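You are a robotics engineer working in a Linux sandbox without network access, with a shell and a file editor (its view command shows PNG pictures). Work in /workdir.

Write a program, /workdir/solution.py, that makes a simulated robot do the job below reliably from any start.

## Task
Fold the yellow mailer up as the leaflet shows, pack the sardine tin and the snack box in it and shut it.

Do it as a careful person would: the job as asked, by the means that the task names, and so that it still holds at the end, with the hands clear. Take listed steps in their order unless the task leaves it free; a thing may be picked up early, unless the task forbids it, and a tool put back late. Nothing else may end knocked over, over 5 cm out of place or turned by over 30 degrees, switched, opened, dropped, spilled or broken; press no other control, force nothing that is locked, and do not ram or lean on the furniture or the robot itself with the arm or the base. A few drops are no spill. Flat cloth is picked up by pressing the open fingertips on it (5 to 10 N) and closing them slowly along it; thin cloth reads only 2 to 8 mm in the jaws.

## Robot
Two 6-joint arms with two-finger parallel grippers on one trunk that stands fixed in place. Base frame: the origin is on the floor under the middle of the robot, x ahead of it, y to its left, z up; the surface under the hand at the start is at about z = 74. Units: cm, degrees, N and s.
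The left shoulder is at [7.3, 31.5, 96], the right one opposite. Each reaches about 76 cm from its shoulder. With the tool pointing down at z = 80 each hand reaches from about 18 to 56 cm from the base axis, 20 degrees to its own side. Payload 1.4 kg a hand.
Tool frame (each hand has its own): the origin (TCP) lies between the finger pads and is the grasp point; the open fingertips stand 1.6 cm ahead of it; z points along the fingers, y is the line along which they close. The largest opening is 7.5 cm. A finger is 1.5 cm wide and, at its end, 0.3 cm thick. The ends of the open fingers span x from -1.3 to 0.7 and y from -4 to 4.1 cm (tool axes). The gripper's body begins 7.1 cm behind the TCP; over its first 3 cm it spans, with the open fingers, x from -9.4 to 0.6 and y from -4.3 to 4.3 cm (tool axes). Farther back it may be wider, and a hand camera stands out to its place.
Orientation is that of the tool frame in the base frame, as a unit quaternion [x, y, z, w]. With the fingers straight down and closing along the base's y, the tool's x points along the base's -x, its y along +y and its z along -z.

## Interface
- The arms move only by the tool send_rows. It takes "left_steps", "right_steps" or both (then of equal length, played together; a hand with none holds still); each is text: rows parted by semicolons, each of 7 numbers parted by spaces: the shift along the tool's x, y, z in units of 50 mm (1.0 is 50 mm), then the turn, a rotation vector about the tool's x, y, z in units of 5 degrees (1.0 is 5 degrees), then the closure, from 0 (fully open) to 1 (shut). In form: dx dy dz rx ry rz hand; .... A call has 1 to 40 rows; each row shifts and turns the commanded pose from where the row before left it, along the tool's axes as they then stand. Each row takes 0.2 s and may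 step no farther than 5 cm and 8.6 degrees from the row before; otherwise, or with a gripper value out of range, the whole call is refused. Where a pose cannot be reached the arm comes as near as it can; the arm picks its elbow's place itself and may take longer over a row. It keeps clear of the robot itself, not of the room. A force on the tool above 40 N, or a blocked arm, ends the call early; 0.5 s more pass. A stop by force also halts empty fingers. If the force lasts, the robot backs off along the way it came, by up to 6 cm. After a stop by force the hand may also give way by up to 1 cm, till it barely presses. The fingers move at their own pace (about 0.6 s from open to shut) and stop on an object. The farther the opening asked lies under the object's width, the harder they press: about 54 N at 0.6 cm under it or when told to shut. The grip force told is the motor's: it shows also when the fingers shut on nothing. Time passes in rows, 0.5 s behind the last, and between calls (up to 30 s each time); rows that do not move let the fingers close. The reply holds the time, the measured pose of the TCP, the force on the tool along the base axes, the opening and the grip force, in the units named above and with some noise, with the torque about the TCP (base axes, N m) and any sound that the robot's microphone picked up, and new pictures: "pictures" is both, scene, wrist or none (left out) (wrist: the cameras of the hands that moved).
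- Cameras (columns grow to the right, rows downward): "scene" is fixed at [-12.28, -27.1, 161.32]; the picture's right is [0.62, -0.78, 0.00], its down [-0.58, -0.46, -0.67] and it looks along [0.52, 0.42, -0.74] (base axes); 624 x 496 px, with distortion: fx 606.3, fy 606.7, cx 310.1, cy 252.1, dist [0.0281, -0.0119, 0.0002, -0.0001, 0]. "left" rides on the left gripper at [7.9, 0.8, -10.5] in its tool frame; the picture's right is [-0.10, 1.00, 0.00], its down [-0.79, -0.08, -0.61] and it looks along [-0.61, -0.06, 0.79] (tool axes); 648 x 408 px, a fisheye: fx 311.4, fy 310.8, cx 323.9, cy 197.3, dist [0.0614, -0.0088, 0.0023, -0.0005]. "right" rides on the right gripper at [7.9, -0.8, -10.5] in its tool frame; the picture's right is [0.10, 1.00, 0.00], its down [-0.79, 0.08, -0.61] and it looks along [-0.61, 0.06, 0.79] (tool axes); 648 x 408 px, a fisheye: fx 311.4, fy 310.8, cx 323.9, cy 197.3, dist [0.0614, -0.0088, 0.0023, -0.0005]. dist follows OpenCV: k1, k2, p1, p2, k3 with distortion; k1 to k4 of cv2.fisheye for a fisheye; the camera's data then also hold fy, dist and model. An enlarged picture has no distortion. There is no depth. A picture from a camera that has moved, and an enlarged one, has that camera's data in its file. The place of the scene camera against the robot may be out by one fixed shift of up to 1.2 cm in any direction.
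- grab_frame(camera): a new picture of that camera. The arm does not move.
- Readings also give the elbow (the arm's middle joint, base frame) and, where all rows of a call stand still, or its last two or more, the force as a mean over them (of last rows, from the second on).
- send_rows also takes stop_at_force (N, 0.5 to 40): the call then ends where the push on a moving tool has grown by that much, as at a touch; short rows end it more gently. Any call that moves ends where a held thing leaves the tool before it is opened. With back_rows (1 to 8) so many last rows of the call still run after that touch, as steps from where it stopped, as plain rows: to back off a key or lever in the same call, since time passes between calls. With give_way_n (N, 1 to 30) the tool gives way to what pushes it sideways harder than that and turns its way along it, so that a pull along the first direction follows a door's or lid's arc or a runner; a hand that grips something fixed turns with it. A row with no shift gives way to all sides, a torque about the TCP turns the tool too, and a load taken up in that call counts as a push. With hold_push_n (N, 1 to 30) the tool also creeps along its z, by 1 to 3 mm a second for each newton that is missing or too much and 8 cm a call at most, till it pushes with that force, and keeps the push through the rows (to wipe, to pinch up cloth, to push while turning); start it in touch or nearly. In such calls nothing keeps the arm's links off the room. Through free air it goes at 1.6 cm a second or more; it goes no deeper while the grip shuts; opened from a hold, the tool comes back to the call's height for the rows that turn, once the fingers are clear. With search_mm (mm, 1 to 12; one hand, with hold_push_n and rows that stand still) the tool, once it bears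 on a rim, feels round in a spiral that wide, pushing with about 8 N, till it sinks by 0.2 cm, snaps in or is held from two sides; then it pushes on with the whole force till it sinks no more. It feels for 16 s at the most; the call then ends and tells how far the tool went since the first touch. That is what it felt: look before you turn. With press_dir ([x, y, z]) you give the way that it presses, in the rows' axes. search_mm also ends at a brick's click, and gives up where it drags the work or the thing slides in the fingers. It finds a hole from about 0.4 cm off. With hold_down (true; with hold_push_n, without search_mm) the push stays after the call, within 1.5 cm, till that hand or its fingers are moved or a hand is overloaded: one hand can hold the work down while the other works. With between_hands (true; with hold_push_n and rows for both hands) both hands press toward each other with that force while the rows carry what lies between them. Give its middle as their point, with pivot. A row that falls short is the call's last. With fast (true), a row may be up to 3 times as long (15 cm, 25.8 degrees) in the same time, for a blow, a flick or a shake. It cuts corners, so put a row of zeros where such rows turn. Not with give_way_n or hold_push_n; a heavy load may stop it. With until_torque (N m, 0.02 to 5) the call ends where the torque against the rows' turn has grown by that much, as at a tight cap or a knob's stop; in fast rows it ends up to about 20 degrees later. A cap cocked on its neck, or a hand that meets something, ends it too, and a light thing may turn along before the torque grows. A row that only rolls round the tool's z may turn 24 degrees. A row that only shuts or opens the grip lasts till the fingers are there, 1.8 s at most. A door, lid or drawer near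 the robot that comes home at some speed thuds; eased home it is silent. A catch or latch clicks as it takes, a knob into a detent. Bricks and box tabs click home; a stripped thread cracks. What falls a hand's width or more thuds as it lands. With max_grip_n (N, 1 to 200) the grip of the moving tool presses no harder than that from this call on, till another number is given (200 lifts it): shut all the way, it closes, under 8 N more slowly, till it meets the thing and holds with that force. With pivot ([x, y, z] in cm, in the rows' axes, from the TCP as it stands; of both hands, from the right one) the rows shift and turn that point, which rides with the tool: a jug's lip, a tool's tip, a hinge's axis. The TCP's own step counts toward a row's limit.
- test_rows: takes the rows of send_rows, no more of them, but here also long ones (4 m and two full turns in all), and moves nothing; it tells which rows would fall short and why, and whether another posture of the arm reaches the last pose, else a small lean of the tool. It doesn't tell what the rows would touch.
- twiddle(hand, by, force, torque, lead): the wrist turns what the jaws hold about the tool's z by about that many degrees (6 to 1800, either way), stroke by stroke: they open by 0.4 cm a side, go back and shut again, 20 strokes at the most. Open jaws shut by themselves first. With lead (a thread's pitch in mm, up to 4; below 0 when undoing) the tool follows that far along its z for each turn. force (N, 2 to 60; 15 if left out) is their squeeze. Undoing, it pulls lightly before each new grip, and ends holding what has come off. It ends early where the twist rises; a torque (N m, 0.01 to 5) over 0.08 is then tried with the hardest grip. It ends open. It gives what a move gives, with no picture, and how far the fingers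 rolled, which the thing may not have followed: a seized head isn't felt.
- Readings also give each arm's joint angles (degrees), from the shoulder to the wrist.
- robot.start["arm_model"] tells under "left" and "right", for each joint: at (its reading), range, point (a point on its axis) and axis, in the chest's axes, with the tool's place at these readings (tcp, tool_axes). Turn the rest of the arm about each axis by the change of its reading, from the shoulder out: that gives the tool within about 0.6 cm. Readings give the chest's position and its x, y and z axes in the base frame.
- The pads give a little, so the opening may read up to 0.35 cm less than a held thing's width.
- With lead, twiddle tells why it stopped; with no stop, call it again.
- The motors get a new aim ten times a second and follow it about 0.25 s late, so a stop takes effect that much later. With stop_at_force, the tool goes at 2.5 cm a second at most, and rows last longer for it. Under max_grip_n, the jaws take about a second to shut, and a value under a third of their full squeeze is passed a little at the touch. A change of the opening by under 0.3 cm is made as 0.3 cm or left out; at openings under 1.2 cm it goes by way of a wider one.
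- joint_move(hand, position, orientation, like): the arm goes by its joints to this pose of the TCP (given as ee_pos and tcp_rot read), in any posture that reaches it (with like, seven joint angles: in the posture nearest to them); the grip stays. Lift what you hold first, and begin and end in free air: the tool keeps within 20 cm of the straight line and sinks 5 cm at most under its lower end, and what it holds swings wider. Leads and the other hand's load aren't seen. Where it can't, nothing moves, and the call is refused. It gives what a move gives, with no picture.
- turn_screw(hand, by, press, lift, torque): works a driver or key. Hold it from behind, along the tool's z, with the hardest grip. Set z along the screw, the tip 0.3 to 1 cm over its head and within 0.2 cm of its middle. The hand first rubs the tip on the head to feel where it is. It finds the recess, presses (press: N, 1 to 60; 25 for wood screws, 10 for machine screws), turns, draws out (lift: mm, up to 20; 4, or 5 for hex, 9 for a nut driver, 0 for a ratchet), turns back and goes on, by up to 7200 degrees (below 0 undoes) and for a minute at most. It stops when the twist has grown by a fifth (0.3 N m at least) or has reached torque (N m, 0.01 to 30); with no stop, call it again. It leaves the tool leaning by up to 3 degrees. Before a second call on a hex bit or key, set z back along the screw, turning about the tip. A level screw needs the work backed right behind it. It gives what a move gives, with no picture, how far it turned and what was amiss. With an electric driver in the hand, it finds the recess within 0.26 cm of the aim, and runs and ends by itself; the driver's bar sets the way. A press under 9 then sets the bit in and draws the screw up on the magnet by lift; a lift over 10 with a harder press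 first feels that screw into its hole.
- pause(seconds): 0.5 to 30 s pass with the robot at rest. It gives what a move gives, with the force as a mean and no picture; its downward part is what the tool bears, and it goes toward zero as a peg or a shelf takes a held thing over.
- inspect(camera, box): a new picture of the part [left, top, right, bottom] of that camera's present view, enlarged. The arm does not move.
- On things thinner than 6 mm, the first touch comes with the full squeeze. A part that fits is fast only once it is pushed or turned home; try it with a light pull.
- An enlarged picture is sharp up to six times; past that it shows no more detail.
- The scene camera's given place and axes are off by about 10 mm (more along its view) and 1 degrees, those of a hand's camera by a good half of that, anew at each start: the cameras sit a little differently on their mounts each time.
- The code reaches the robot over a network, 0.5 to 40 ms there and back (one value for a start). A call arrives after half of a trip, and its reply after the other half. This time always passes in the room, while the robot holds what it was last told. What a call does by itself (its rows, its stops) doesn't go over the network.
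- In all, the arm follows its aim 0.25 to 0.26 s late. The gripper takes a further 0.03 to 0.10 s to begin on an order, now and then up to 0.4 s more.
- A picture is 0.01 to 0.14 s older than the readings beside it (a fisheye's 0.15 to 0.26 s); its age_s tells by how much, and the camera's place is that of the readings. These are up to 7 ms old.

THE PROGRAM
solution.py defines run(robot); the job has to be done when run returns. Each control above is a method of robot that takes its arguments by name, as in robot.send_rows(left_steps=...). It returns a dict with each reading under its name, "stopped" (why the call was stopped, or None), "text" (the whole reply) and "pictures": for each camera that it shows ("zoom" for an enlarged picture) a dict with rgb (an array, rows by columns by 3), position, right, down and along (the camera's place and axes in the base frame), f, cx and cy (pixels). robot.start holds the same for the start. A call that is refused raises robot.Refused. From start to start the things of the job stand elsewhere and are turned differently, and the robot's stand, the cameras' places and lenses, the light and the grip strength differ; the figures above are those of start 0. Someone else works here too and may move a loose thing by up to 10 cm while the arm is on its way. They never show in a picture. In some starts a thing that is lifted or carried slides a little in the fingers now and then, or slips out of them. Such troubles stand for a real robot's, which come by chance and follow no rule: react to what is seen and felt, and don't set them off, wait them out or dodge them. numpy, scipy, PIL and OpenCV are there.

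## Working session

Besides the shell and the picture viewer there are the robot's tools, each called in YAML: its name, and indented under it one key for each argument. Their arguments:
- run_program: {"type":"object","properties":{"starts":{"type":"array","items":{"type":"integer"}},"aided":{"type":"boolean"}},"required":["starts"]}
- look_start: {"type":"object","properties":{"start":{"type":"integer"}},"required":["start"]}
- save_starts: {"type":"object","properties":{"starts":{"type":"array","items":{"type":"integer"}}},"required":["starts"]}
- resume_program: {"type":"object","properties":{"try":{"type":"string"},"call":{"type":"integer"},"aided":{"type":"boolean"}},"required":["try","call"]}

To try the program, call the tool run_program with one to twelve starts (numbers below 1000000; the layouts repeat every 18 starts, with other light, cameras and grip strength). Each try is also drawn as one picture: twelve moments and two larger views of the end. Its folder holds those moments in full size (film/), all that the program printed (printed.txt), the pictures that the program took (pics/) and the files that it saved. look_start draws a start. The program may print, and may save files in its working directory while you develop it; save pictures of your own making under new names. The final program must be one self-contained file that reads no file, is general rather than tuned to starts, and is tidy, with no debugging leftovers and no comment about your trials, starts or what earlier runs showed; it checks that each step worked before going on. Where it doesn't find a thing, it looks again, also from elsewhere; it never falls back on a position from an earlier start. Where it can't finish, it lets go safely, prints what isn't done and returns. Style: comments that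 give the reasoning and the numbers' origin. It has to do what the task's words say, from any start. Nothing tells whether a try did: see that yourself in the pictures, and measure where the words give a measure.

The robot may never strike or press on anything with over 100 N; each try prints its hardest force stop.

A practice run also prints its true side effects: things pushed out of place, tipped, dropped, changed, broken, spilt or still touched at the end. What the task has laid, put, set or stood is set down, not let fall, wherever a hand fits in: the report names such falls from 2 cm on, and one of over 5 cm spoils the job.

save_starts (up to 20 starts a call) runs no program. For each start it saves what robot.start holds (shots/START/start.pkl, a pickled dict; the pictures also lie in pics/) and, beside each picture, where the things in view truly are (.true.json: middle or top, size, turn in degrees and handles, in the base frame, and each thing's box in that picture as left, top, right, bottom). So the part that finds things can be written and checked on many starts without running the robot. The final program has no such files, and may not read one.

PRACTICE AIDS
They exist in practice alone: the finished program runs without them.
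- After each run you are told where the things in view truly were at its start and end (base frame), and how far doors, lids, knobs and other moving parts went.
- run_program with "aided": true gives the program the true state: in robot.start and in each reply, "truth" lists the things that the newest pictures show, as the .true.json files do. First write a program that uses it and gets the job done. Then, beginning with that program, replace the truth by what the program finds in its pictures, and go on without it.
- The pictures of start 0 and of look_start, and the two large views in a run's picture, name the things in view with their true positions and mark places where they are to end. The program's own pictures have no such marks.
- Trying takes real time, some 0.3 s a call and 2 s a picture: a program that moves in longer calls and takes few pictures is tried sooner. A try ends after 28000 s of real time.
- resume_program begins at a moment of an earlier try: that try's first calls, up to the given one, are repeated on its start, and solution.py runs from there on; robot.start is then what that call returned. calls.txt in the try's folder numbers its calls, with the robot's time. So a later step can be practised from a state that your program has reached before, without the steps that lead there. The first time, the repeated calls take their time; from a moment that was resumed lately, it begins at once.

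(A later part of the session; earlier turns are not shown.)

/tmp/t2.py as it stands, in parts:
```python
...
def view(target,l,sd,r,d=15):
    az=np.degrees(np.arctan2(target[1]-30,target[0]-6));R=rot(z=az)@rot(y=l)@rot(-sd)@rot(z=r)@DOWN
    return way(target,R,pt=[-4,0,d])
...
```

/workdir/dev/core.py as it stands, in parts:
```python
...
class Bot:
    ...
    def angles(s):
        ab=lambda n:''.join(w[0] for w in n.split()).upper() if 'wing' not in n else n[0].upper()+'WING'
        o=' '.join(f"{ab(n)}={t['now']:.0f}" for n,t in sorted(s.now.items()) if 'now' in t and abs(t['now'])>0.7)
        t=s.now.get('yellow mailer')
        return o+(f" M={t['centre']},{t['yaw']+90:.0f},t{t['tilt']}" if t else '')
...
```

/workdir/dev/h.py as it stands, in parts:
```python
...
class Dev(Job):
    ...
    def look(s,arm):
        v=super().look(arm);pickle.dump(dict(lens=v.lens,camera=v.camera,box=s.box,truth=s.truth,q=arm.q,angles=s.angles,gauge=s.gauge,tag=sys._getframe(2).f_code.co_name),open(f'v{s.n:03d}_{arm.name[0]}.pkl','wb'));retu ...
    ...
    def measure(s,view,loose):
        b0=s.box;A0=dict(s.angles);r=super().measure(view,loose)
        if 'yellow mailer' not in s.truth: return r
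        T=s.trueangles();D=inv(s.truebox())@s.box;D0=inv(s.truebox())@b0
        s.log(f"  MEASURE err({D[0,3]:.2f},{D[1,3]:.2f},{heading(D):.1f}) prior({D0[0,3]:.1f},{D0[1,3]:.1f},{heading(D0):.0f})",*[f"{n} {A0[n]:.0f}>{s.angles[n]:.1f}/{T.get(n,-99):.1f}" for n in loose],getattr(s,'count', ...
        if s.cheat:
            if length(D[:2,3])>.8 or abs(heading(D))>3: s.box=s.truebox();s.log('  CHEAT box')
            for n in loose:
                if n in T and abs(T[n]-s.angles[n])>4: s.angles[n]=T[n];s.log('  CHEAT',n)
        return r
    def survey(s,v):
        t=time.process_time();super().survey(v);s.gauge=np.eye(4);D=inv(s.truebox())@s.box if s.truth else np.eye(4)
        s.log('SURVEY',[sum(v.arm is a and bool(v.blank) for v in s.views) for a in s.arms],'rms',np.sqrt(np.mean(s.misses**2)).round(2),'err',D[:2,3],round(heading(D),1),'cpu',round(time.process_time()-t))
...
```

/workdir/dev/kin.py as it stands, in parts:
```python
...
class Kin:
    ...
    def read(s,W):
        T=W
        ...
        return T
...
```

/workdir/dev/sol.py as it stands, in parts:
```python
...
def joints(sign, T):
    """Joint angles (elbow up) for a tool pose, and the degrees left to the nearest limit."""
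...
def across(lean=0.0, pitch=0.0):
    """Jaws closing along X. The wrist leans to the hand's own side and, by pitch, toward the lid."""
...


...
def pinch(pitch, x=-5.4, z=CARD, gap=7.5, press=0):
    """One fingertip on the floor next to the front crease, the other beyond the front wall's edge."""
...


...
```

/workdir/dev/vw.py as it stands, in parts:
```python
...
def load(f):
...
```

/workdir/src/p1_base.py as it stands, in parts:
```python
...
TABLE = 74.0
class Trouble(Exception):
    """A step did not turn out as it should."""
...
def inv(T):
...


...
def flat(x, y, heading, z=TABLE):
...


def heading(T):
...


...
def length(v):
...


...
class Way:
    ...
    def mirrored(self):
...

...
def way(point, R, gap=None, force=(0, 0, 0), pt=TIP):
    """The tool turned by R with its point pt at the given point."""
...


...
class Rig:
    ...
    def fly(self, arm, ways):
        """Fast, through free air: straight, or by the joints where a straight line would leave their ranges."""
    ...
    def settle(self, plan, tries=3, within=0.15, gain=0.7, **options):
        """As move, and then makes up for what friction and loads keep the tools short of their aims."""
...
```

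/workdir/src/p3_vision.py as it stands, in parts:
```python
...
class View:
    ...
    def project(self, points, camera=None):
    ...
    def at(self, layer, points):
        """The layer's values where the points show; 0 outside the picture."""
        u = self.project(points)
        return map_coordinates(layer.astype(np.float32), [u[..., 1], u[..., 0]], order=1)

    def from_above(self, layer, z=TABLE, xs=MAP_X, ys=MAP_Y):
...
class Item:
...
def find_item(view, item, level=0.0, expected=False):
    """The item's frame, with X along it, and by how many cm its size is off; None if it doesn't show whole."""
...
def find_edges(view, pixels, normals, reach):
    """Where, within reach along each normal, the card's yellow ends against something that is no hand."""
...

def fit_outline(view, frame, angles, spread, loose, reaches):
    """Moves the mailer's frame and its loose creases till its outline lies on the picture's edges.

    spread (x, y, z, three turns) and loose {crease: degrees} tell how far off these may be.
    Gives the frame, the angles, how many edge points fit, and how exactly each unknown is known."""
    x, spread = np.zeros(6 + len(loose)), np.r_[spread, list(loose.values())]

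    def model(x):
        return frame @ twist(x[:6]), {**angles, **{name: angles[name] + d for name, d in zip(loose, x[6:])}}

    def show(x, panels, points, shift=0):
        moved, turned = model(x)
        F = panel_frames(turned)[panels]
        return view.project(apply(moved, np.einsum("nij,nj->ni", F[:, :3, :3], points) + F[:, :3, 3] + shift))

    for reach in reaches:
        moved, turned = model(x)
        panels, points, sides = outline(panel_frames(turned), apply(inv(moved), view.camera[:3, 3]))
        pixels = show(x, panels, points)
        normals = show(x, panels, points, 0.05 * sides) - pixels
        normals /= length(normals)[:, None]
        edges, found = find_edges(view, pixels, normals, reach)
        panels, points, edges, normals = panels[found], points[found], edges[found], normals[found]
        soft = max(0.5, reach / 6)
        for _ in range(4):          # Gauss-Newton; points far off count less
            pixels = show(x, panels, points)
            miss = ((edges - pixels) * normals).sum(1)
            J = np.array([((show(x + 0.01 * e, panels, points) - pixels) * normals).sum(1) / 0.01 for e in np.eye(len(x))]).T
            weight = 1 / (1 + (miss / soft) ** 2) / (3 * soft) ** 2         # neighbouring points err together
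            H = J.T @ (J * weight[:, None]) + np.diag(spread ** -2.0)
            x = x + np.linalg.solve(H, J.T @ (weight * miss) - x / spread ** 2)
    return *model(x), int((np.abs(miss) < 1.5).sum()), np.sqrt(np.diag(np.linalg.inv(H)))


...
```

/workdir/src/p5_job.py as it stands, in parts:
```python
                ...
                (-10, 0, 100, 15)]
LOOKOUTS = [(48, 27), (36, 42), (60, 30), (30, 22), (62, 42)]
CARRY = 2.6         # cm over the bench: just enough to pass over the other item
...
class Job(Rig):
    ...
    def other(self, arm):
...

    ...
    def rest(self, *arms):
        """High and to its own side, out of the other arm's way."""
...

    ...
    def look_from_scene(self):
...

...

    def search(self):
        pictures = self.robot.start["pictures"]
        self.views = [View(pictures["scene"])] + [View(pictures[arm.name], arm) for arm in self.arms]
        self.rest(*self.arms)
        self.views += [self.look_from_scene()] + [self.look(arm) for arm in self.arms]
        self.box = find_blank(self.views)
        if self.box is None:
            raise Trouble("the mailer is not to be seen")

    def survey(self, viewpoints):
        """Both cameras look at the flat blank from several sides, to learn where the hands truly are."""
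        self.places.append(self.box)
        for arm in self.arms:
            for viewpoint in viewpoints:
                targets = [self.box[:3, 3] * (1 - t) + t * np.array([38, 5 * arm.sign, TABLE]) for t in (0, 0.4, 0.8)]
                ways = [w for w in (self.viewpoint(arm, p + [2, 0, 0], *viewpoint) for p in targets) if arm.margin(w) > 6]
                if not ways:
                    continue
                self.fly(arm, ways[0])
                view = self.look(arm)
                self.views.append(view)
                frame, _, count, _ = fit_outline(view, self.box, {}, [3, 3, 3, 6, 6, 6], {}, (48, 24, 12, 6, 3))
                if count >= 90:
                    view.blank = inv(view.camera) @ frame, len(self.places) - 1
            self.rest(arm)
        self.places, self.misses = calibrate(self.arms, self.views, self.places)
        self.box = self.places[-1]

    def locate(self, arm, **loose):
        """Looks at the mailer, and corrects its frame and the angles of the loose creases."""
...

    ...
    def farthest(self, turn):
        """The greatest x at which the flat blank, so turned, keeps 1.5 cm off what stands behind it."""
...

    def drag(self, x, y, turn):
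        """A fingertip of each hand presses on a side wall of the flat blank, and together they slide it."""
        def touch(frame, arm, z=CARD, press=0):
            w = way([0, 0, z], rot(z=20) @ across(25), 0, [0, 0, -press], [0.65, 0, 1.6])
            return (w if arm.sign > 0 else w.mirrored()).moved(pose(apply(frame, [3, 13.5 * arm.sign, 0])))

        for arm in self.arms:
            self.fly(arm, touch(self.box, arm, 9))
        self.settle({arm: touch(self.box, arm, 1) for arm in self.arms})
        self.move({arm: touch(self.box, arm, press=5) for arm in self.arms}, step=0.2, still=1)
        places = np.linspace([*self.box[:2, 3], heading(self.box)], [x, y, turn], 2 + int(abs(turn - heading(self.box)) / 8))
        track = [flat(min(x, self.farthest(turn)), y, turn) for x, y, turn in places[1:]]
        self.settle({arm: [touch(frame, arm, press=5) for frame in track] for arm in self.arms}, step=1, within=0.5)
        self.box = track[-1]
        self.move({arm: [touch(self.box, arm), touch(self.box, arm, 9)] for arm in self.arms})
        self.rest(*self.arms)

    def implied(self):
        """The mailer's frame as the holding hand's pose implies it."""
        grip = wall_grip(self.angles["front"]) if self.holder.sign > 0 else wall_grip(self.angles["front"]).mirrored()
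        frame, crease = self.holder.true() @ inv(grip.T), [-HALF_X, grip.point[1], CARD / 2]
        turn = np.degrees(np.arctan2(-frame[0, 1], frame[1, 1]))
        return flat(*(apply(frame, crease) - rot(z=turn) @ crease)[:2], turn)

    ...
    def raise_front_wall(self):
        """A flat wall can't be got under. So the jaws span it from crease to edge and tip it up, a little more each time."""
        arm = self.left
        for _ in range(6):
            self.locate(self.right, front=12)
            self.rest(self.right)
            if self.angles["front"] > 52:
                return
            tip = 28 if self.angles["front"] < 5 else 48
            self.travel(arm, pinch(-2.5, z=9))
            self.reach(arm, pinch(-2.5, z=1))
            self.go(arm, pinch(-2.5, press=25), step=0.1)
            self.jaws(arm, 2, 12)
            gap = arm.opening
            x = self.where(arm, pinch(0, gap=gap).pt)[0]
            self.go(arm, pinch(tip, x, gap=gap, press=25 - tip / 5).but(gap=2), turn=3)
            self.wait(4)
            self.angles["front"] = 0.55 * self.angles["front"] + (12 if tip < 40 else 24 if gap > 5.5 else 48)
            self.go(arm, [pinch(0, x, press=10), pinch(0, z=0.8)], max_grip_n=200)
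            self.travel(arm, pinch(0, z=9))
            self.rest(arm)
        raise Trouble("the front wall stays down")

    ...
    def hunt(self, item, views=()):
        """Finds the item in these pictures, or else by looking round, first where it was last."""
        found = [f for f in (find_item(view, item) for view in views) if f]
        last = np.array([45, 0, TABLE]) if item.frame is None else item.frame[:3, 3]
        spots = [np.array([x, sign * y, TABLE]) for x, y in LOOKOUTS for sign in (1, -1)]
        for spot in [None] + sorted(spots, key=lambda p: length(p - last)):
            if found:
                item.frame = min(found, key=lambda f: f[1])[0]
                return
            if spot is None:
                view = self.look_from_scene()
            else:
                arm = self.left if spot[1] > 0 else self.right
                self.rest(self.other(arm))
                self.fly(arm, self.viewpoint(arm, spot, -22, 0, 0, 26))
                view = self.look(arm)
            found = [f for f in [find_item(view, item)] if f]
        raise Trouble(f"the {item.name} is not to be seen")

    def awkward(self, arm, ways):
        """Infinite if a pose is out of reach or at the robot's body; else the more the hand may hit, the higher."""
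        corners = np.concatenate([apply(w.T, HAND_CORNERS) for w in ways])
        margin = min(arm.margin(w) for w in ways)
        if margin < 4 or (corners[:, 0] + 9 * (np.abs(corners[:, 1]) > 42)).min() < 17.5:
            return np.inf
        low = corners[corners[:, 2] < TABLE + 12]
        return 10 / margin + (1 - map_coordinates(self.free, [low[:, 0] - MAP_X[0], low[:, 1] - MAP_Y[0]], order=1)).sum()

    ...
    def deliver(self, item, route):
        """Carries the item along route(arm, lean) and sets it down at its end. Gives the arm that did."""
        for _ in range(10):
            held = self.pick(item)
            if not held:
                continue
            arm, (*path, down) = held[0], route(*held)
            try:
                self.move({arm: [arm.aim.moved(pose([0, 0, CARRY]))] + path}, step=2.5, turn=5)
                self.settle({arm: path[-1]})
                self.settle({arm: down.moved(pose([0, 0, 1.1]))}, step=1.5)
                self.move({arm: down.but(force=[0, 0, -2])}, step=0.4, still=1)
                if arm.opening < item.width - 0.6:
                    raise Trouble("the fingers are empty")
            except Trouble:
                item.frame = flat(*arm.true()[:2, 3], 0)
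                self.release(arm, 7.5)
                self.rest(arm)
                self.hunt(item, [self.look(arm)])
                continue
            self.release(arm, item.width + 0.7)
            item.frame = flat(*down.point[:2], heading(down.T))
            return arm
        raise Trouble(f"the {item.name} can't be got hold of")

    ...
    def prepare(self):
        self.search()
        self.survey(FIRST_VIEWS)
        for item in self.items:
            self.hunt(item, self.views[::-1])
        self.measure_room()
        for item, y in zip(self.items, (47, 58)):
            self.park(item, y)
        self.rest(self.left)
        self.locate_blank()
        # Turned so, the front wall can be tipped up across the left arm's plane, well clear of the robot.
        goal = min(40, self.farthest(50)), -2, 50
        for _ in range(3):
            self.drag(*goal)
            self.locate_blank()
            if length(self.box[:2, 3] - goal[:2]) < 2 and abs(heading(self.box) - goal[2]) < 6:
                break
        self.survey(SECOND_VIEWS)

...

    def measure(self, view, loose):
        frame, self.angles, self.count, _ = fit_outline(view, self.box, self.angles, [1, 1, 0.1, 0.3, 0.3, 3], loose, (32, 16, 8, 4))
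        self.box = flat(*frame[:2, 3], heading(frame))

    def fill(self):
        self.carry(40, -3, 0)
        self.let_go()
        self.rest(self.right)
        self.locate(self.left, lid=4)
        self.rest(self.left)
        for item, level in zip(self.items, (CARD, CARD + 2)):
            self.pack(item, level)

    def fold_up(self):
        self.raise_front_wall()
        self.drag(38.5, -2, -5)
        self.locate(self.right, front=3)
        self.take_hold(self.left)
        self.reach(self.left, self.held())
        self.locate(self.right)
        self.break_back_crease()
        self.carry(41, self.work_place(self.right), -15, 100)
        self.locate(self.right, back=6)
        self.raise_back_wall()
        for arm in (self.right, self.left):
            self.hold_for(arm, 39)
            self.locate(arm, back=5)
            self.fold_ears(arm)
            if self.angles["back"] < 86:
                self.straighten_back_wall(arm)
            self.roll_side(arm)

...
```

View /tmp/v.png

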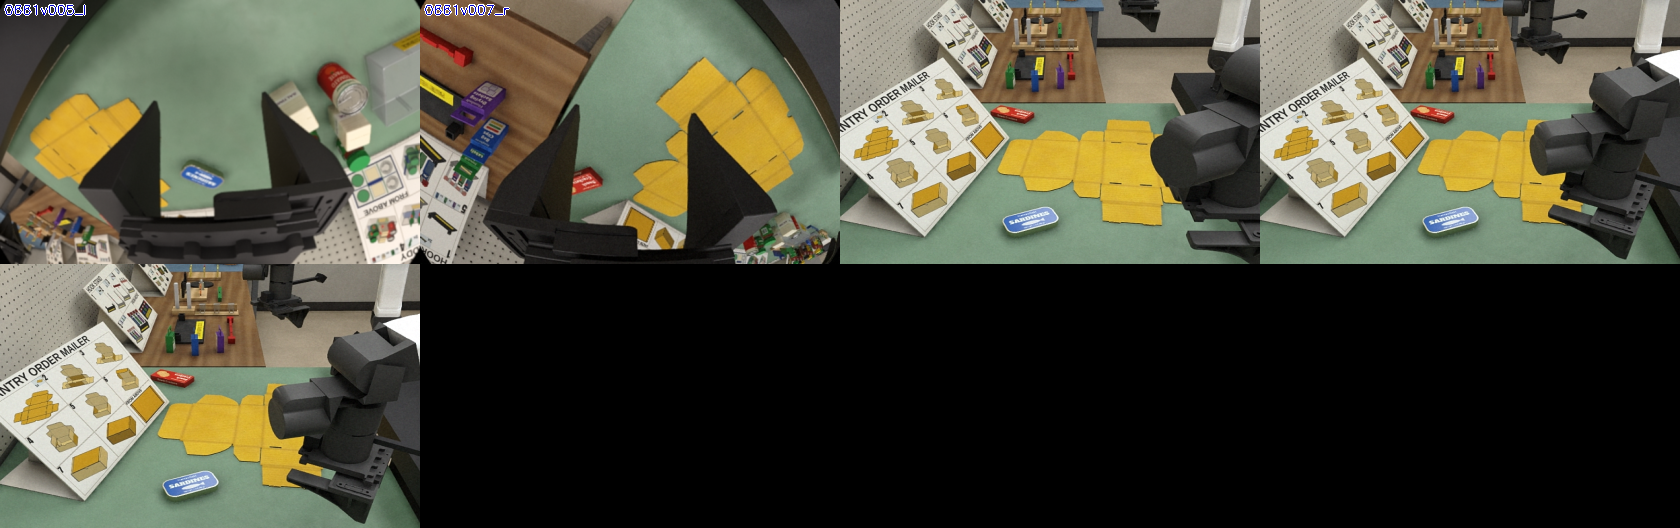

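```bash
cd /workdir && python3 - <<'E'
def rep(a,b,new):
    global s
    i=s.index(a);j=s.index(b,i);s=s[:i]+new+s[j:]
p='src/p3_vision.py';s=open(p).read()
s=s.replace('''        edges, found = find_edges(view, pixels, normals, reach)
''','''        edges, found = find_edges(view, pixels, normals, reach)
        in_sight = np.minimum(*(view.at_pixels(~view.dark, pixels + k * normals) for k in (-4, 5))) > 0.5
''')
s=s.replace('''        u = self.project(points)
        return map_coordinates(layer.astype(np.float32), [u[..., 1], u[..., 0]], order=1)
''','''        return self.at_pixels(layer, self.project(points))

    @staticmethod
    def at_pixels(layer, u):
        return map_coordinates(layer.astype(np.float32), [u[..., 1], u[..., 0]], order=1)
''')
s=s.replace('''    return *model(x), int((np.abs(miss) < 1.5).sum()), np.sqrt(np.diag(np.linalg.inv(H)))
''','''    count = int((np.abs(miss) < 1.5).sum())
    return Fit(*model(x), count, count / max(1, (in_sight | found).sum()))
''')
s=s.replace('''def fit_outline(''','''# count: how many of the outline's points lie on an edge in the picture; share: of all that are in sight.
Fit = namedtuple("Fit", "frame angles count share")


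def fit_outline(''')
s=s.replace('''how far off these may be.
    Gives the frame, the angles, how many edge points fit, and how exactly each unknown is known."""''','''how far off these may be."""''')
open(p,'w').write(s)
p='src/p1_base.py';s=open(p).read()
s="from collections import namedtuple\nfrom itertools import product\n\n"+s
open(p,'w').write(s)
p='src/p5_job.py';s=open(p).read()
s=s.replace('''                frame, _, count, _ = fit_outline(view, self.box, {}, [3, 3, 3, 6, 6, 6], {}, (48, 24, 12, 6, 3))
                if count >= 90:
                    view.blank = inv(view.camera) @ frame,''','''                fit = fit_outline(view, self.box, {}, [3, 3, 3, 6, 6, 6], {}, (48, 24, 12, 6, 3))
                if fit.count >= 90:
                    view.blank = inv(view.camera) @ fit.frame,''')
rep('    def measure(self, view','    def fill','''    def measure(self, view, loose):
        """Fits the mailer's model to the picture; if that fails from where it should be, then from places round it."""
        fits = []
        for dx, dy, turn in sorted(product((0, -4, 4), (0, -4, 4), (0, -14, 14)), key=np.count_nonzero):
            fits.append(fit_outline(view, self.box @ flat(dx, dy, turn, 0), self.angles, [2, 2, 0.1, 0.3, 0.3, 5], loose, (32, 16, 8, 4)))
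            if fits[-1].count > 60 and fits[-1].share > 0.6:
                break
        fit = self.fit = max(fits, key=lambda fit: fit.count)
        self.box, self.angles = flat(*fit.frame[:2, 3], heading(fit.frame)), fit.angles

''')
s=s.replace("LOOKOUTS = [(48, 27), (36, 42), (60, 30), (30, 22), (62, 42)]","LOOKOUTS = (38, 20, 56)         # y of a hand that looks over the bench; it sees 7 cm farther in best")
rep('        last = np.array([45, 0, TABLE])','    def awkward','''        last = 0 if item.frame is None else item.frame[1, 3]
        for y in sorted((sign * y for y in LOOKOUTS for sign in (1, -1)), key=lambda y: abs(y - 7 * np.sign(y) - last)):
            if not found:
                found = [f for f in (find_item(view, item) for view in (self.look_out(y), self.look_from_scene())) if f]
        if not found:
            raise Trouble(f"the {item.name} is not to be seen")
        item.frame = min(found, key=lambda f: f[1])[0]

''')
s=s.replace('''    def search(self):''','''    def look_out(self, y):
        arm, w = self.left if y > 0 else self.right, way([42, abs(y), TABLE + 25], across(8), 7.5)
        self.rest(self.other(arm))
        self.fly(arm, w if y > 0 else w.mirrored())
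        return self.look(arm)

    def search(self):''')
s=s.replace('''        self.rest(*self.arms)
        self.views += [self.look_from_scene()] + [self.look(arm) for arm in self.arms]
''','''        self.views += [self.look_out(38), self.look_out(-38)]
        self.rest(self.right)
        self.views.append(self.look_from_scene())
''')
s=s.replace("pinch(-2.5,","pinch(-4.5,").replace("        for _ in range(6):\n            self.locate(self.right, front=12)","        for _ in range(10):\n            self.locate(self.right, front=12)")
s=s.replace('''        self.settle({arm: [touch(frame, arm, press=5) for frame in track] for arm in self.arms}, step=1, within=0.5)
''','''        plan = {arm: [arm.aim] + [touch(frame, arm, press=5) for frame in track] for arm in self.arms}
        for ways in plan.values():      # each hand also pulls against the bench's friction, some 0.6 of its push
            for a, b in zip(ways, ways[1:]):
                b.force += 3 * (b.point - a.point) / max(0.3, length(b.point - a.point))
        self.settle(plan, step=0.8, within=0.5)
''')
s=s.replace('''    def implied(self)''','''    def bring(self, x, y, turn):
        """Drags the blank till it lies there; the fingers may slip on it."""
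        goal = min(x, self.farthest(turn)), y
        for _ in range(4):
            self.drag(*goal, turn)
            self.locate(self.right, **{"front": 4} if self.angles["front"] > 5 else {})
            self.rest(self.right)
            if length(self.box[:2, 3] - goal) < 1.8 and abs(heading(self.box) - turn) < 7:
                return
        raise Trouble("the blank doesn't follow the fingers")

    def implied(self)''')
rep('        goal = min(40, self.farthest(50))','        self.survey(SECOND','        self.bring(40, -2, 50)\n')
s=s.replace('''        self.drag(38.5, -2, -5)
        self.locate(self.right, front=3)
''','''        self.bring(38.5, -2, -2)
''')
open(p,'w').write(s)
s=open('dev/h.py').read()
s=s.replace("getattr(s,'count',''))","s.fit.count,round(s.fit.share,2))")
open('dev/h.py','w').write(s)
E
cat > /tmp/b.py <<'E'
from vw import *
import time
for f in sorted(glob.glob('/workdir/runs/066_start15/v*.pkl')):
    d=load(f)
    if int(f[-9:-6])<176 or d['tag']=='deliver': continue
    J=Job.__new__(Job);J.box=d['box'];J.angles=d['angles'];t=time.time()
    J.measure(d['view'],{k:8 for k in('front','back','lid')});D=inv(d['true'])@J.box
    print(d['name'],d['tag'],D[:2,3],round(heading(D),1),J.fit.count,round(J.fit.share,2),[round(J.angles[k]) for k in('front','back','lid')],round(time.time()-t,1))
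E
dev/py /tmp/b.py
```

```text
06615v177_r raise_front_wall [-0.02  0.09] -0.0 181 0.97 [1, 0, 0] 0.0
06615v193_r raise_front_wall [-0.03  0.08] 0.4 182 0.98 [5, 0, 0] 0.0
06615v207_r raise_front_wall [0.03 0.14] 0.3 183 0.98 [11, 0, 0] 0.0
06615v223_r raise_front_wall [-0.03  0.27] 0.1 187 0.98 [23, 0, 0] 0.0
06615v237_r raise_front_wall [0.04 0.1 ] 0.2 191 0.97 [61, 1, -1] 0.0
06615v253_r fold_up [-0.74  0.46] -2.1 90 0.65 [67, 3, -3] 0.0
06615v265_r fold_up [0.04 0.02] -0.3 139 0.89 [91, 1, -1] 0.0
06615v284_r fold_up [-0.19  0.11] -0.2 101 0.78 [100, 27, -2] 0.0
06615v302_r fold_up [-0.1   0.27] -0.4 101 0.82 [90, 79, 1] 0.0
06615v354_r hold_for [-0.21  0.09] -0.2 148 0.82 [90, 88, 1] 0.1
06615v366_l fold_up [-0.12 -0.01] -0.4 97 0.73 [90, 87, 0] 0.1
06615v415_l fill [-0.13 -0.03] 0.2 137 0.71 [89, 89, 0] 0.1
06615v463_l hold_for [-0.08 -0.05] -0.7 137 0.71 [89, 89, -2] 0.1
06615v477_r close_up [-0.21  0.21] 0.3 97 0.72 [90, 89, -1] 0.1
06615v496_r hold_for [-0.2   0.11] -0.5 138 0.73 [88, 90, 0] 0.1
06615v510_l close_up [-0.03  0.01] -0.4 109 0.74 [90, 89, 0] 0.1
06615v536_l close_up [-0.06 -0.03] 0.3 150 0.76 [88, 91, -1] 0.1
```

```bash
cd /workdir && python3 - <<'E'
p='src/p5_job.py';s=open(p).read()
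s=s.replace('''            fits.append(fit_outline(view, self.box @ flat(dx, dy, turn, 0), self.angles, [2, 2, 0.1, 0.3, 0.3, 5], loose, (32, 16, 8, 4)))
            if fits[-1].count > 60 and fits[-1].share > 0.6:
                break
''','''            fit = Fit(self.box @ flat(dx, dy, turn, 0), self.angles, 0, 0)
            for reaches in ((32, 16, 8), (16, 8, 4)):
                fit = fit_outline(view, fit.frame, fit.angles, [2, 2, 0.1, 0.3, 0.3, 5], loose, reaches)
            fits.append(fit)
            if fit.count > 60 and fit.share > 0.65:
                break
''')
open(p,'w').write(s)
E
dev/py /tmp/b.py | head -7
```

```text
06615v177_r raise_front_wall [-0.03  0.08] -0.0 181 0.97 [1, 0, 0] 0.1
06615v193_r raise_front_wall [-0.04  0.08] 0.4 182 0.98 [3, 0, 0] 0.1
06615v207_r raise_front_wall [0.02 0.14] 0.3 182 0.98 [10, 0, 0] 0.1
06615v223_r raise_front_wall [-0.03  0.26] 0.1 187 0.98 [23, 0, 0] 0.1
06615v237_r raise_front_wall [0.03 0.1 ] 0.2 191 0.97 [61, 0, -1] 0.1
06615v253_r fold_up [-0.04  0.18] 0.1 146 0.92 [67, 1, -1] 0.1
06615v265_r fold_up [0.03 0.  ] -0.3 139 0.9 [91, 1, -1] 0.1
```

run_program:
  starts: [1,2,4,5,11,0]
  aided: true

```text
start 1: the program ran to its end; ended at 2 s after 1 calls; force stops 0; side effects: none; picture: runs/067_start1/film.png
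truly, at the start (base frame, cm): yellow mailer middle [32.8, -5.6, 74.1], turned -96.0 degrees; sardine tin middle [54.8, 18.3, 75.0], turned -156.0 degrees; yellow mailer inside top [33.2, -5.7, 74.3], turned -96.0 degrees; snack box middle [62.7, -32.1, 75.0], turned -28.0 degrees; saltine stack middle [45.2, 43.2, 78.3], turned -83.0 degrees; tomato paste can middle [45.2, 52.0, 78.3], turned -83.0 degrees; salsa jar middle [54.0, 43.2, 78.0], turned -97.0 degrees; saltine stack middle [54.0, 52.0, 78.3], turned -97.0 degrees; drying sachet pack middle [49.2, -56.0, 79.2], turned -83.0 degrees; yellow mailer right inner wall middle [30.5, -25.9, 74.1], turned to 0.0 degrees (shut 90.0, open 0.0); yellow mailer right wall top middle [30.9, -22.5, 74.1], turned to 0.0 degrees (shut 90.0, open 0.0); yellow mailer left inner wall middle [35.1, 14.7, 74.1], turned to 0.0 degrees (shut 90.0, open 0.0); tomato paste can middle [62.8, 43.2, 78.3], turned -97.0 degrees; bag clip pack middle [57.2, -53.5, 79.2], turned -86.0 degrees; yellow mailer left wall top middle [34.7, 11.3, 74.1], turned to 0.0 degrees (shut 90.0, open 0.0); yellow mailer right outer wall middle [31.3, -19.0, 74.1], turned to 0.0 degrees (shut 90.0, open 0.0)
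truly, at the end (base frame, cm): yellow mailer middle [32.8, -5.6, 74.1], turned -96.0 degrees; sardine tin middle [54.8, 18.3, 75.0], turned -156.0 degrees; yellow mailer inside top [33.2, -5.7, 74.3], turned -96.0 degrees; snack box middle [62.7, -32.1, 75.0], turned -28.0 degrees; yellow mailer right inner wall middle [30.5, -25.9, 74.1], turned to 0.0 degrees (shut 90.0, open 0.0); yellow mailer right wall top middle [30.9, -22.5, 74.1], turned to 0.0 degrees (shut 90.0, open 0.0); saltine stack middle [45.2, 43.2, 78.3], turned -83.0 degrees; yellow mailer right outer wall middle [31.3, -19.0, 74.1], turned to 0.0 degrees (shut 90.0, open 0.0); tomato paste can middle [45.2, 52.0, 78.3], turned -83.0 degrees; yellow mailer right back ear middle [40.5, -19.3, 74.1], turned to 0.0 degrees (shut 90.0, open 0.0); yellow mailer right front ear middle [22.3, -17.3, 74.1], turned to -0.0 degrees (shut 90.0, open 0.0); drying sachet pack middle [49.2, -56.0, 79.2], turned -83.0 degrees; salsa jar middle [54.0, 43.2, 78.0], turned -97.0 degrees; yellow mailer right lid wing middle [49.9, -19.2, 74.1], turned to 0.0 degrees (shut 90.0, open 0.0); saltine stack middle [54.0, 52.0, 78.3], turned -97.0 degrees; bag clip pack middle [57.2, -53.5, 79.2], turned -86.0 degrees
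truly, parts that move: yellow mailer right inner wall turns from 90 (shut) to 0 (open) degrees: 0 at the start, 0 to 0 on the way, 0 at the end; yellow mailer right wall top turns from 90 (shut) to 0 (open) degrees: 0 at the start, 0 to 0 on the way, 0 at the end; yellow mailer left inner wall turns from 90 (shut) to 0 (open) degrees: 0 at the start, 0 to 0 on the way, 0 at the end; yellow mailer left wall top turns from 90 (shut) to 0 (open) degrees: 0 at the start, 0 to 0 on the way, 0 at the end; yellow mailer right outer wall turns from 90 (shut) to 0 (open) degrees: 0 at the start, 0 to 0 on the way, 0 at the end; yellow mailer right back ear turns from 90 (shut) to 0 (open) degrees: 0 at the start, 0 to 0 on the way, 0 at the end; yellow mailer right front ear turns from 90 (shut) to 0 (open) degrees: -0 at the start, -0 to -0 on the way, -0 at the end; yellow mailer right lid wing turns from 90 (shut) to 0 (open) degrees: 0 at the start, 0 to 0 on the way, 0 at the end

start 2: the program ran to its end; ended at 2 s after 1 calls; force stops 0; side effects: none; picture: runs/067_start2/film.png
truly, at the start (base frame, cm): yellow mailer middle [28.4, -6.4, 74.1], turned -75.0 degrees; sardine tin middle [53.8, 22.5, 75.0], turned 56.0 degrees; yellow mailer inside top [28.8, -6.3, 74.3], turned -75.0 degrees; snack box middle [46.4, -26.1, 75.0], turned 81.0 degrees; saltine stack middle [45.2, 43.2, 78.3], turned -83.0 degrees; tomato paste can middle [45.2, 52.0, 78.3], turned -83.0 degrees; salsa jar middle [54.0, 43.2, 78.0], turned -97.0 degrees; drying sachet pack middle [49.2, -56.0, 79.2], turned -83.0 degrees; saltine stack middle [54.0, 52.0, 78.3], turned -97.0 degrees; yellow mailer right inner wall middle [33.5, -26.2, 74.1], turned to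 0.0 degrees (shut 90.0, open 0.0); yellow mailer right wall top middle [32.7, -22.9, 74.1], turned to 0.0 degrees (shut 90.0, open 0.0); yellow mailer right front ear middle [22.7, -21.1, 74.1], turned to -0.0 degrees (shut 90.0, open 0.0); yellow mailer right outer wall middle [31.8, -19.5, 74.1], turned to 0.0 degrees (shut 90.0, open 0.0); yellow mailer left inner wall middle [23.3, 13.3, 74.1], turned to 0.0 degrees (shut 90.0, open 0.0); bag clip pack middle [57.2, -53.5, 79.2], turned -86.0 degrees; tomato paste can middle [62.8, 43.2, 78.3], turned -97.0 degrees
truly, at the end (base frame, cm): yellow mailer middle [28.4, -6.4, 74.1], turned -75.0 degrees; sardine tin middle [53.8, 22.5, 75.0], turned 56.0 degrees; yellow mailer inside top [28.8, -6.3, 74.3], turned -75.0 degrees; snack box middle [46.4, -26.1, 75.0], turned 81.0 degrees; yellow mailer right inner wall middle [33.5, -26.2, 74.1], turned to 0.0 degrees (shut 90.0, open 0.0); yellow mailer right wall top middle [32.7, -22.9, 74.1], turned to 0.0 degrees (shut 90.0, open 0.0); saltine stack middle [45.2, 43.2, 78.3], turned -83.0 degrees; tomato paste can middle [45.2, 52.0, 78.3], turned -83.0 degrees; yellow mailer right front ear middle [22.7, -21.1, 74.1], turned to -0.0 degrees (shut 90.0, open 0.0); yellow mailer right outer wall middle [31.8, -19.5, 74.1], turned to 0.0 degrees (shut 90.0, open 0.0); drying sachet pack middle [49.2, -56.0, 79.2], turned -83.0 degrees; yellow mailer right back ear middle [40.5, -16.5, 74.1], turned to 0.0 degrees (shut 90.0, open 0.0); salsa jar middle [54.0, 43.2, 78.0], turned -97.0 degrees; saltine stack middle [54.0, 52.0, 78.3], turned -97.0 degrees; bag clip pack middle [57.2, -53.5, 79.2], turned -86.0 degrees; yellow mailer front wall middle [19.4,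 -8.8, 74.1], turned to 0.0 degrees (shut 90.0, open 0.0)
truly, parts that move: yellow mailer right inner wall turns from 90 (shut) to 0 (open) degrees: 0 at the start, 0 to 0 on the way, 0 at the end; yellow mailer right wall top turns from 90 (shut) to 0 (open) degrees: 0 at the start, 0 to 0 on the way, 0 at the end; yellow mailer right front ear turns from 90 (shut) to 0 (open) degrees: -0 at the start, -0 to -0 on the way, -0 at the end; yellow mailer right outer wall turns from 90 (shut) to 0 (open) degrees: 0 at the start, 0 to 0 on the way, 0 at the end; yellow mailer left inner wall turns from 90 (shut) to 0 (open) degrees: 0 at the start, 0 to 0 on the way, 0 at the end; yellow mailer right back ear turns from 90 (shut) to 0 (open) degrees: 0 at the start, 0 to 0 on the way, 0 at the end; yellow mailer front wall turns from 90 (shut) to 0 (open) degrees: 0 at the start, 0 to 0 on the way, 0 at the end

start 4: the program ran to its end; ended at 2 s after 1 calls; force stops 0; side effects: none; picture: runs/067_start4/film.png
truly, at the start (base frame, cm): yellow mailer middle [34.2, -0.4, 74.2], turned -88.0 degrees; sardine tin middle [45.8, 15.1, 75.3], turned -86.0 degrees; yellow mailer inside top [34.6, -0.3, 74.3], turned -88.0 degrees; snack box middle [53.3, -36.1, 75.0], turned -92.0 degrees; tomato paste can middle [45.2, 47.0, 78.3], turned -83.0 degrees; saltine stack middle [45.2, 38.2, 78.3], turned -83.0 degrees; drying sachet pack middle [49.2, -61.0, 79.2], turned -83.0 degrees; saltine stack middle [54.0, 47.0, 78.3], turned -97.0 degrees; salsa jar middle [54.0, 38.2, 78.0], turned -97.0 degrees; bag clip pack middle [57.2, -58.5, 79.2], turned -86.0 degrees; yellow mailer left inner wall middle [33.3, 20.0, 74.2], turned to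 -0.0 degrees (shut 90.0, open 0.0); crossbar middle [45.2, -80.0, 75.2], turned -90.0 degrees; yellow mailer left wall top middle [33.5, 16.6, 74.2], turned to -0.0 degrees (shut 90.0, open 0.0); storage caddy middle [51.2, 64.5, 77.0], turned -90.0 degrees; yellow mailer left outer wall middle [33.6, 13.1, 74.2], turned to -0.0 degrees (shut 90.0, open 0.0); yellow mailer left front ear middle [24.5, 12.0, 74.2], turned to -0.0 degrees (shut 90.0, open 0.0)
truly, at the end (base frame, cm): yellow mailer middle [34.2, -0.4, 74.2], turned -88.0 degrees; sardine tin middle [45.8, 15.1, 75.3], turned -86.0 degrees; yellow mailer inside top [34.6, -0.3, 74.3], turned -88.0 degrees; snack box middle [53.3, -36.1, 75.0], turned -92.0 degrees; tomato paste can middle [45.2, 47.0, 78.3], turned -83.0 degrees; saltine stack middle [45.2, 38.2, 78.3], turned -83.0 degrees; yellow mailer right inner wall middle [35.1, -20.8, 74.2], turned to 0.0 degrees (shut 90.0, open 0.0); yellow mailer right wall top middle [34.9, -17.3, 74.2], turned to 0.0 degrees (shut 90.0, open 0.0); saltine stack middle [54.0, 47.0, 78.3], turned -97.0 degrees; salsa jar middle [54.0, 38.2, 78.0], turned -97.0 degrees; yellow mailer right outer wall middle [34.8, -13.8, 74.2], turned to 0.0 degrees (shut 90.0, open 0.0); yellow mailer right front ear middle [25.6, -13.5, 74.1], turned to 0.0 degrees (shut 90.0, open 0.0); yellow mailer left inner wall middle [33.3, 20.0, 74.2], turned to -0.0 degrees (shut 90.0, open 0.0); drying sachet pack middle [49.2, -61.0, 79.2], turned -83.0 degrees; yellow mailer left wall top middle [33.5, 16.6, 74.2], turned to -0.0 degrees (shut 90.0, open 0.0); yellow mailer right back ear middle [43.9, -12.7, 74.2], turned to 0.0 degrees (shut 90.0, open 0.0)
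truly, parts that move: yellow mailer left inner wall turns from 90 (shut) to 0 (open) degrees: -0 at the start, -0 to -0 on the way, -0 at the end; yellow mailer left wall top turns from 90 (shut) to 0 (open) degrees: -0 at the start, -0 to -0 on the way, -0 at the end; yellow mailer left outer wall turns from 90 (shut) to 0 (open) degrees: -0 at the start, -0 to -0 on the way, -0 at the end; yellow mailer left front ear turns from 90 (shut) to 0 (open) degrees: -0 at the start, -0 to -0 on the way, -0 at the end; yellow mailer right inner wall turns from 90 (shut) to 0 (open) degrees: 0 at the start, 0 to 0 on the way, 0 at the end; yellow mailer right wall top turns from 90 (shut) to 0 (open) degrees: 0 at the start, 0 to 0 on the way, 0 at the end; yellow mailer right outer wall turns from 90 (shut) to 0 (open) degrees: 0 at the start, 0 to 0 on the way, 0 at the end; yellow mailer right front ear turns from 90 (shut) to 0 (open) degrees: 0 at the start, 0 to 0 on the way, 0 at the end

start 5: the program ran to its end; ended at 2 s after 1 calls; force stops 0; side effects: none; picture: runs/067_start5/film.png
truly, at the start (base frame, cm): yellow mailer middle [33.3, -17.0, 74.1], turned -127.0 degrees; sardine tin middle [49.4, 14.5, 75.0], turned 140.0 degrees; yellow mailer inside top [33.7, -17.2, 74.3], turned -127.0 degrees; snack box middle [70.7, -37.0, 75.0], turned 70.0 degrees; yellow mailer right outer wall middle [25.3, -27.8, 74.1], turned to 0.0 degrees (shut 90.0, open 0.0); yellow mailer right back ear middle [33.1, -32.7, 74.1], turned to 0.0 degrees (shut 90.0, open 0.0); yellow mailer right wall top middle [23.2, -30.6, 74.1], turned to 0.0 degrees (shut 90.0, open 0.0); tomato paste can middle [50.2, 42.0, 78.3], turned -83.0 degrees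; saltine stack middle [50.2, 33.2, 78.3], turned -83.0 degrees; yellow mailer right inner wall middle [21.2, -33.4, 74.1], turned to 0.0 degrees (shut 90.0, open 0.0); yellow mailer back wall middle [40.8, -22.5, 74.1], turned to -0.0 degrees (shut 90.0, open 0.0); yellow mailer right front ear middle [18.4, -21.7, 74.1], turned to -0.0 degrees (shut 90.0, open 0.0); yellow mailer front wall middle [25.9, -11.4, 74.1], turned to 0.0 degrees (shut 90.0, open 0.0); yellow mailer right lid wing middle [41.3, -37.3, 74.1], turned to 0.0 degrees (shut 90.0, open 0.0); yellow mailer lid middle [48.1, -28.0, 74.1], turned to -0.0 degrees (shut 90.0, open 0.0); saltine stack middle [59.0, 42.0, 78.3], turned -97.0 degrees
truly, at the end (base frame, cm): yellow mailer middle [33.3, -17.0, 74.1], turned -127.0 degrees; sardine tin middle [49.4, 14.5, 75.0], turned 140.0 degrees; yellow mailer inside top [33.7, -17.2, 74.3], turned -127.0 degrees; snack box middle [70.7, -37.0, 75.0], turned 70.0 degrees; yellow mailer right back ear middle [33.1, -32.7, 74.1], turned to 0.0 degrees (shut 90.0, open 0.0); yellow mailer right wall top middle [23.2, -30.6, 74.1], turned to 0.0 degrees (shut 90.0, open 0.0); yellow mailer right inner wall middle [21.2, -33.4, 74.1], turned to 0.0 degrees (shut 90.0, open 0.0); yellow mailer right outer wall middle [25.3, -27.8, 74.1], turned to 0.0 degrees (shut 90.0, open 0.0); yellow mailer right lid wing middle [41.3, -37.3, 74.1], turned to 0.0 degrees (shut 90.0, open 0.0); tomato paste can middle [50.2, 42.0, 78.3], turned -83.0 degrees; saltine stack middle [50.2, 33.2, 78.3], turned -83.0 degrees; yellow mailer back wall middle [40.8, -22.5, 74.1], turned to -0.0 degrees (shut 90.0, open 0.0); yellow mailer right front ear middle [18.4, -21.7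, 74.1], turned to -0.0 degrees (shut 90.0, open 0.0); yellow mailer lid middle [48.1, -28.0, 74.1], turned to -0.0 degrees (shut 90.0, open 0.0); yellow mailer tuck flap middle [55.2, -33.2, 74.1], turned to -0.0 degrees (shut 90.0, open 0.0); saltine stack middle [59.0, 42.0, 78.3], turned -97.0 degrees
truly, parts that move: yellow mailer right outer wall turns from 90 (shut) to 0 (open) degrees: 0 at the start, 0 to 0 on the way, 0 at the end; yellow mailer right back ear turns from 90 (shut) to 0 (open) degrees: 0 at the start, 0 to 0 on the way, 0 at the end; yellow mailer right wall top turns from 90 (shut) to 0 (open) degrees: 0 at the start, 0 to 0 on the way, 0 at the end; yellow mailer right inner wall turns from 90 (shut) to 0 (open) degrees: 0 at the start, 0 to 0 on the way, 0 at the end; yellow mailer back wall turns from 90 (shut) to 0 (open) degrees: -0 at the start, -0 to -0 on the way, -0 at the end; yellow mailer right front ear turns from 90 (shut) to 0 (open) degrees: -0 at the start, -0 to -0 on the way, -0 at the end; yellow mailer front wall turns from 90 (shut) to 0 (open) degrees: 0 at the start, 0 to 0 on the way, 0 at the end; yellow mailer right lid wing turns from 90 (shut) to 0 (open) degrees: 0 at the start, 0 to 0 on the way, 0 at the end

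start 11: the program ran to its end; ended at 3 s after 1 calls; force stops 0; side effects: none; picture: runs/067_start11/film.png
truly, at the start (base frame, cm): yellow mailer middle [45.5, 16.3, 74.2], turned -136.0 degrees; sardine tin middle [49.7, 37.9, 75.0], turned -22.0 degrees; yellow mailer inside top [45.8, 16.0, 74.3], turned -136.0 degrees; snack box middle [25.4, -26.3, 75.0], turned 37.0 degrees; yellow mailer right inner wall middle [30.9, 2.0, 74.2], turned to -0.0 degrees (shut 90.0, open 0.0); yellow mailer right wall top middle [33.4, 4.4, 74.2], turned to -0.0 degrees (shut 90.0, open 0.0); yellow mailer right outer wall middle [35.9, 6.8, 74.2], turned to 0.0 degrees (shut 90.0, open 0.0); tomato paste can middle [45.2, 62.0, 78.3], turned -83.0 degrees; yellow mailer right back ear middle [42.8, 0.8, 74.2], turned to -0.0 degrees (shut 90.0, open 0.0); saltine stack middle [45.2, 53.2, 78.3], turned -83.0 degrees; yellow mailer right front ear middle [30.0, 13.9, 74.2], turned to -0.0 degrees (shut 90.0, open 0.0); yellow mailer right lid wing middle [50.2, -5.1, 74.2], turned to -0.0 degrees (shut 90.0, open 0.0); saltine stack middle [54.0, 62.0, 78.3], turned -97.0 degrees; salsa jar middle [54.0, 53.2, 78.0], turned -97.0 degrees; yellow mailer back wall middle [52.0, 9.6, 74.2], turned to 0.0 degrees (shut 90.0, open 0.0); yellow mailer front wall middle [39.0, 22.9, 74.2], turned to -0.0 degrees (shut 90.0, open 0.0)
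truly, at the end (base frame, cm): yellow mailer middle [45.5, 16.3, 74.2], turned -136.0 degrees; sardine tin middle [49.7, 37.9, 75.0], turned -22.0 degrees; yellow mailer inside top [45.8, 16.0, 74.3], turned -136.0 degrees; snack box middle [25.4, -26.3, 75.0], turned 37.0 degrees; tomato paste can middle [45.2, 62.0, 78.3], turned -83.0 degrees; drying sachet pack middle [49.2, -46.0, 79.2], turned -83.0 degrees; saltine stack middle [45.2, 53.2, 78.3], turned -83.0 degrees; bag clip pack middle [57.2, -43.5, 79.2], turned -86.0 degrees; saltine stack middle [54.0, 62.0, 78.3], turned -97.0 degrees; salsa jar middle [54.0, 53.2, 78.0], turned -97.0 degrees; crossbar middle [45.2, -65.0, 75.2], turned -90.0 degrees; storage caddy middle [51.2, 79.5, 77.0], turned -90.0 degrees; jar label pack middle [65.2, -46.0, 79.2], turned -96.0 degrees; salsa jar middle [62.8, 62.0, 78.0], turned -83.0 degrees; tomato paste can middle [62.8, 53.2, 78.3], turned -97.0 degrees; yellow mailer left front ear middle [48.2, 31.7, 74.2], turned to -0.0 degrees (shut 90.0, open 0.0)
truly, parts that move: yellow mailer right inner wall turns from 90 (shut) to 0 (open) degrees: -0 at the start, -0 to -0 on the way, -0 at the end; yellow mailer right wall top turns from 90 (shut) to 0 (open) degrees: -0 at the start, -0 to -0 on the way, -0 at the end; yellow mailer right outer wall turns from 90 (shut) to 0 (open) degrees: 0 at the start, 0 to 0 on the way, 0 at the end; yellow mailer right back ear turns from 90 (shut) to 0 (open) degrees: -0 at the start, -0 to -0 on the way, -0 at the end; yellow mailer right front ear turns from 90 (shut) to 0 (open) degrees: -0 at the start, -0 to -0 on the way, -0 at the end; yellow mailer right lid wing turns from 90 (shut) to 0 (open) degrees: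 -0 at the start, -0 to -0 on the way, -0 at the end; yellow mailer back wall turns from 90 (shut) to 0 (open) degrees: 0 at the start, 0 to 0 on the way, 0 at the end; yellow mailer front wall turns from 90 (shut) to 0 (open) degrees: -0 at the start, -0 to -0 on the way, -0 at the end

start 0: the program ran to its end; ended at 2 s after 1 calls; force stops 0; side effects: none; picture: runs/067_start0/film.png
truly, at the start (base frame, cm): yellow mailer middle [29.2, 12.8, 74.2], turned -117.0 degrees; sardine tin middle [46.6, 32.8, 75.2], turned -108.0 degrees; yellow mailer inside top [29.6, 12.6, 74.3], turned -117.0 degrees; snack box middle [46.0, -20.1, 75.0], turned -10.0 degrees; tomato paste can middle [45.2, 62.0, 78.3], turned -83.0 degrees; saltine stack middle [45.2, 53.2, 78.3], turned -83.0 degrees; drying sachet pack middle [49.2, -46.0, 79.2], turned -83.0 degrees; bag clip pack middle [57.2, -43.5, 79.2], turned -86.0 degrees; saltine stack middle [54.0, 62.0, 78.3], turned -97.0 degrees; salsa jar middle [54.0, 53.2, 78.0], turned -97.0 degrees; crossbar middle [45.2, -65.0, 75.2], turned -90.0 degrees; yellow mailer left inner wall middle [38.4, 31.0, 74.2], turned to -0.0 degrees (shut 90.0, open 0.0); yellow mailer left front ear middle [26.7, 28.3, 74.2], turned to -0.0 degrees (shut 90.0, open 0.0); storage caddy middle [51.2, 79.5, 77.0], turned -90.0 degrees; yellow mailer left wall top middle [36.8, 27.9, 74.2], turned to -0.0 degrees (shut 90.0, open 0.0); jar label pack middle [65.2, -46.0, 79.2], turned -96.0 degrees
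truly, at the end (base frame, cm): yellow mailer middle [29.2, 12.8, 74.2], turned -117.0 degrees; sardine tin middle [46.6, 32.8, 75.2], turned -108.0 degrees; yellow mailer inside top [29.6, 12.6, 74.3], turned -117.0 degrees; snack box middle [46.0, -20.1, 75.0], turned -10.0 degrees; tomato paste can middle [45.2, 62.0, 78.3], turned -83.0 degrees; saltine stack middle [45.2, 53.2, 78.3], turned -83.0 degrees; drying sachet pack middle [49.2, -46.0, 79.2], turned -83.0 degrees; bag clip pack middle [57.2, -43.5, 79.2], turned -86.0 degrees; saltine stack middle [54.0, 62.0, 78.3], turned -97.0 degrees; salsa jar middle [54.0, 53.2, 78.0], turned -97.0 degrees; yellow mailer left inner wall middle [38.4, 31.0, 74.2], turned to -0.0 degrees (shut 90.0, open 0.0); yellow mailer left front ear middle [26.7, 28.3, 74.2], turned to -0.0 degrees (shut 90.0, open 0.0); crossbar middle [45.2, -65.0, 75.2], turned -90.0 degrees; storage caddy middle [51.2, 79.5, 77.0], turned -90.0 degrees; yellow mailer left wall top middle [36.8, 27.9, 74.2], turned to -0.0 degrees (shut 90.0, open 0.0); yellow mailer right lid wing middle [40.6, -5.9, 74.1], turned to 0.0 degrees (shut 90.0, open 0.0)
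truly, parts that move: yellow mailer left inner wall turns from 90 (shut) to 0 (open) degrees: -0 at the start, -0 to -0 on the way, -0 at the end; yellow mailer left front ear turns from 90 (shut) to 0 (open) degrees: -0 at the start, -0 to -0 on the way, -0 at the end; yellow mailer left wall top turns from 90 (shut) to 0 (open) degrees: -0 at the start, -0 to -0 on the way, -0 at the end; yellow mailer right lid wing turns from 90 (shut) to 0 (open) degrees: 0 at the start, 0 to 0 on the way, 0 at the end
```

```bash
cd /workdir && dev/lg 67 1 | tail -8; cat > /tmp/b.py <<'E'
from vw import *
for y in(38,20,56):
  for x in(36,42):
    for z in(20,25):
        for p in(0,-10): print(y,x,z,p,*[np.round(v) for v in joints(1,way([x,y,TABLE+z],across(8,p)).T)])
E
dev/py /tmp/b.py
```

```text
  File "/workdir/dev/h.py", line 39, in move
  File "/workdir/dev/sol.py", line 256, in move
    self.add_leg({arm: ways[min(i, len(ways) - 1)] for arm, ways in plan.items()}, step, turn, rows)
  File "/workdir/dev/sol.py", line 312, in add_leg
    steps = {arm: arm.rows_to(starts[arm].toward(w, k / count)) for arm, w in goals.items()}
  File "/workdir/dev/sol.py", line 228, in rows_to
    raise Trouble(f"the {self.name} arm can't reach there")
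sol.Trouble: the left arm can't reach there
38 36 20 0 [ 11.   8. 100.  73.  -8. 101.] 15.0
38 36 20 -10 [ 13.  -1. 111.  62. -10. 103.] 15.0
38 36 25 0 [ 11.   8.  89.  85.  -8. 101.] 3.0
38 36 25 -10 [ 13.  -2. 100.  74. -10. 103.] 14.0
38 42 20 0 [ 10.  21.  84.  76.  -8. 100.] 12.0
38 42 20 -10 [ 10.  11.  98.  63. -10. 100.] 18.0
38 42 25 0 [ 10.  22.  71.  88.  -8. 100.] -0.0
38 42 25 -10 [ 10.  11.  86.  74. -10. 100.] 14.0
20 36 20 0 [-22.  10.  98.  69.  -7.  68.] 19.0
20 36 20 -10 [-24.   1. 109.  58.  -3.  66.] 30.0
20 36 25 0 [-22.  11.  86.  80.  -7.  68.] 8.0
20 36 25 -10 [-24.   1.  97.  69.  -3.  66.] 19.0
20 42 20 0 [-18.  23.  81.  73.  -8.  71.] 15.0
20 42 20 -10 [-20.  14.  95.  60.  -4.  70.] 28.0
20 42 25 0 [-18.  24.  68.  85.  -8.  71.] 3.0
20 42 25 -10 [-20.  14.  83.  71.  -4.  70.] 17.0
56 36 20 0 [ 39.  27.  76.  82.  -6. 129.] -11.0
56 36 20 -10 [ 42.  19.  88.  72. -13. 132.] -14.0
56 36 25 0 [ 39.  28.  62.  95.  -6. 129.] -11.0
56 36 25 -10 [ 42.  19.  75.  83. -13. 132.] -14.0
56 42 20 0 [ 34.  40.  55.  89.  -7. 124.] -6.0
56 42 20 -10 [ 36.  29.  72.  75. -12. 127.] -9.0
56 42 25 0 [ 34.  46.  32. 106.  -7. 124.] -18.0
56 42 25 -10 [ 36.  31.  58.  87. -12. 127.] -9.0
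```

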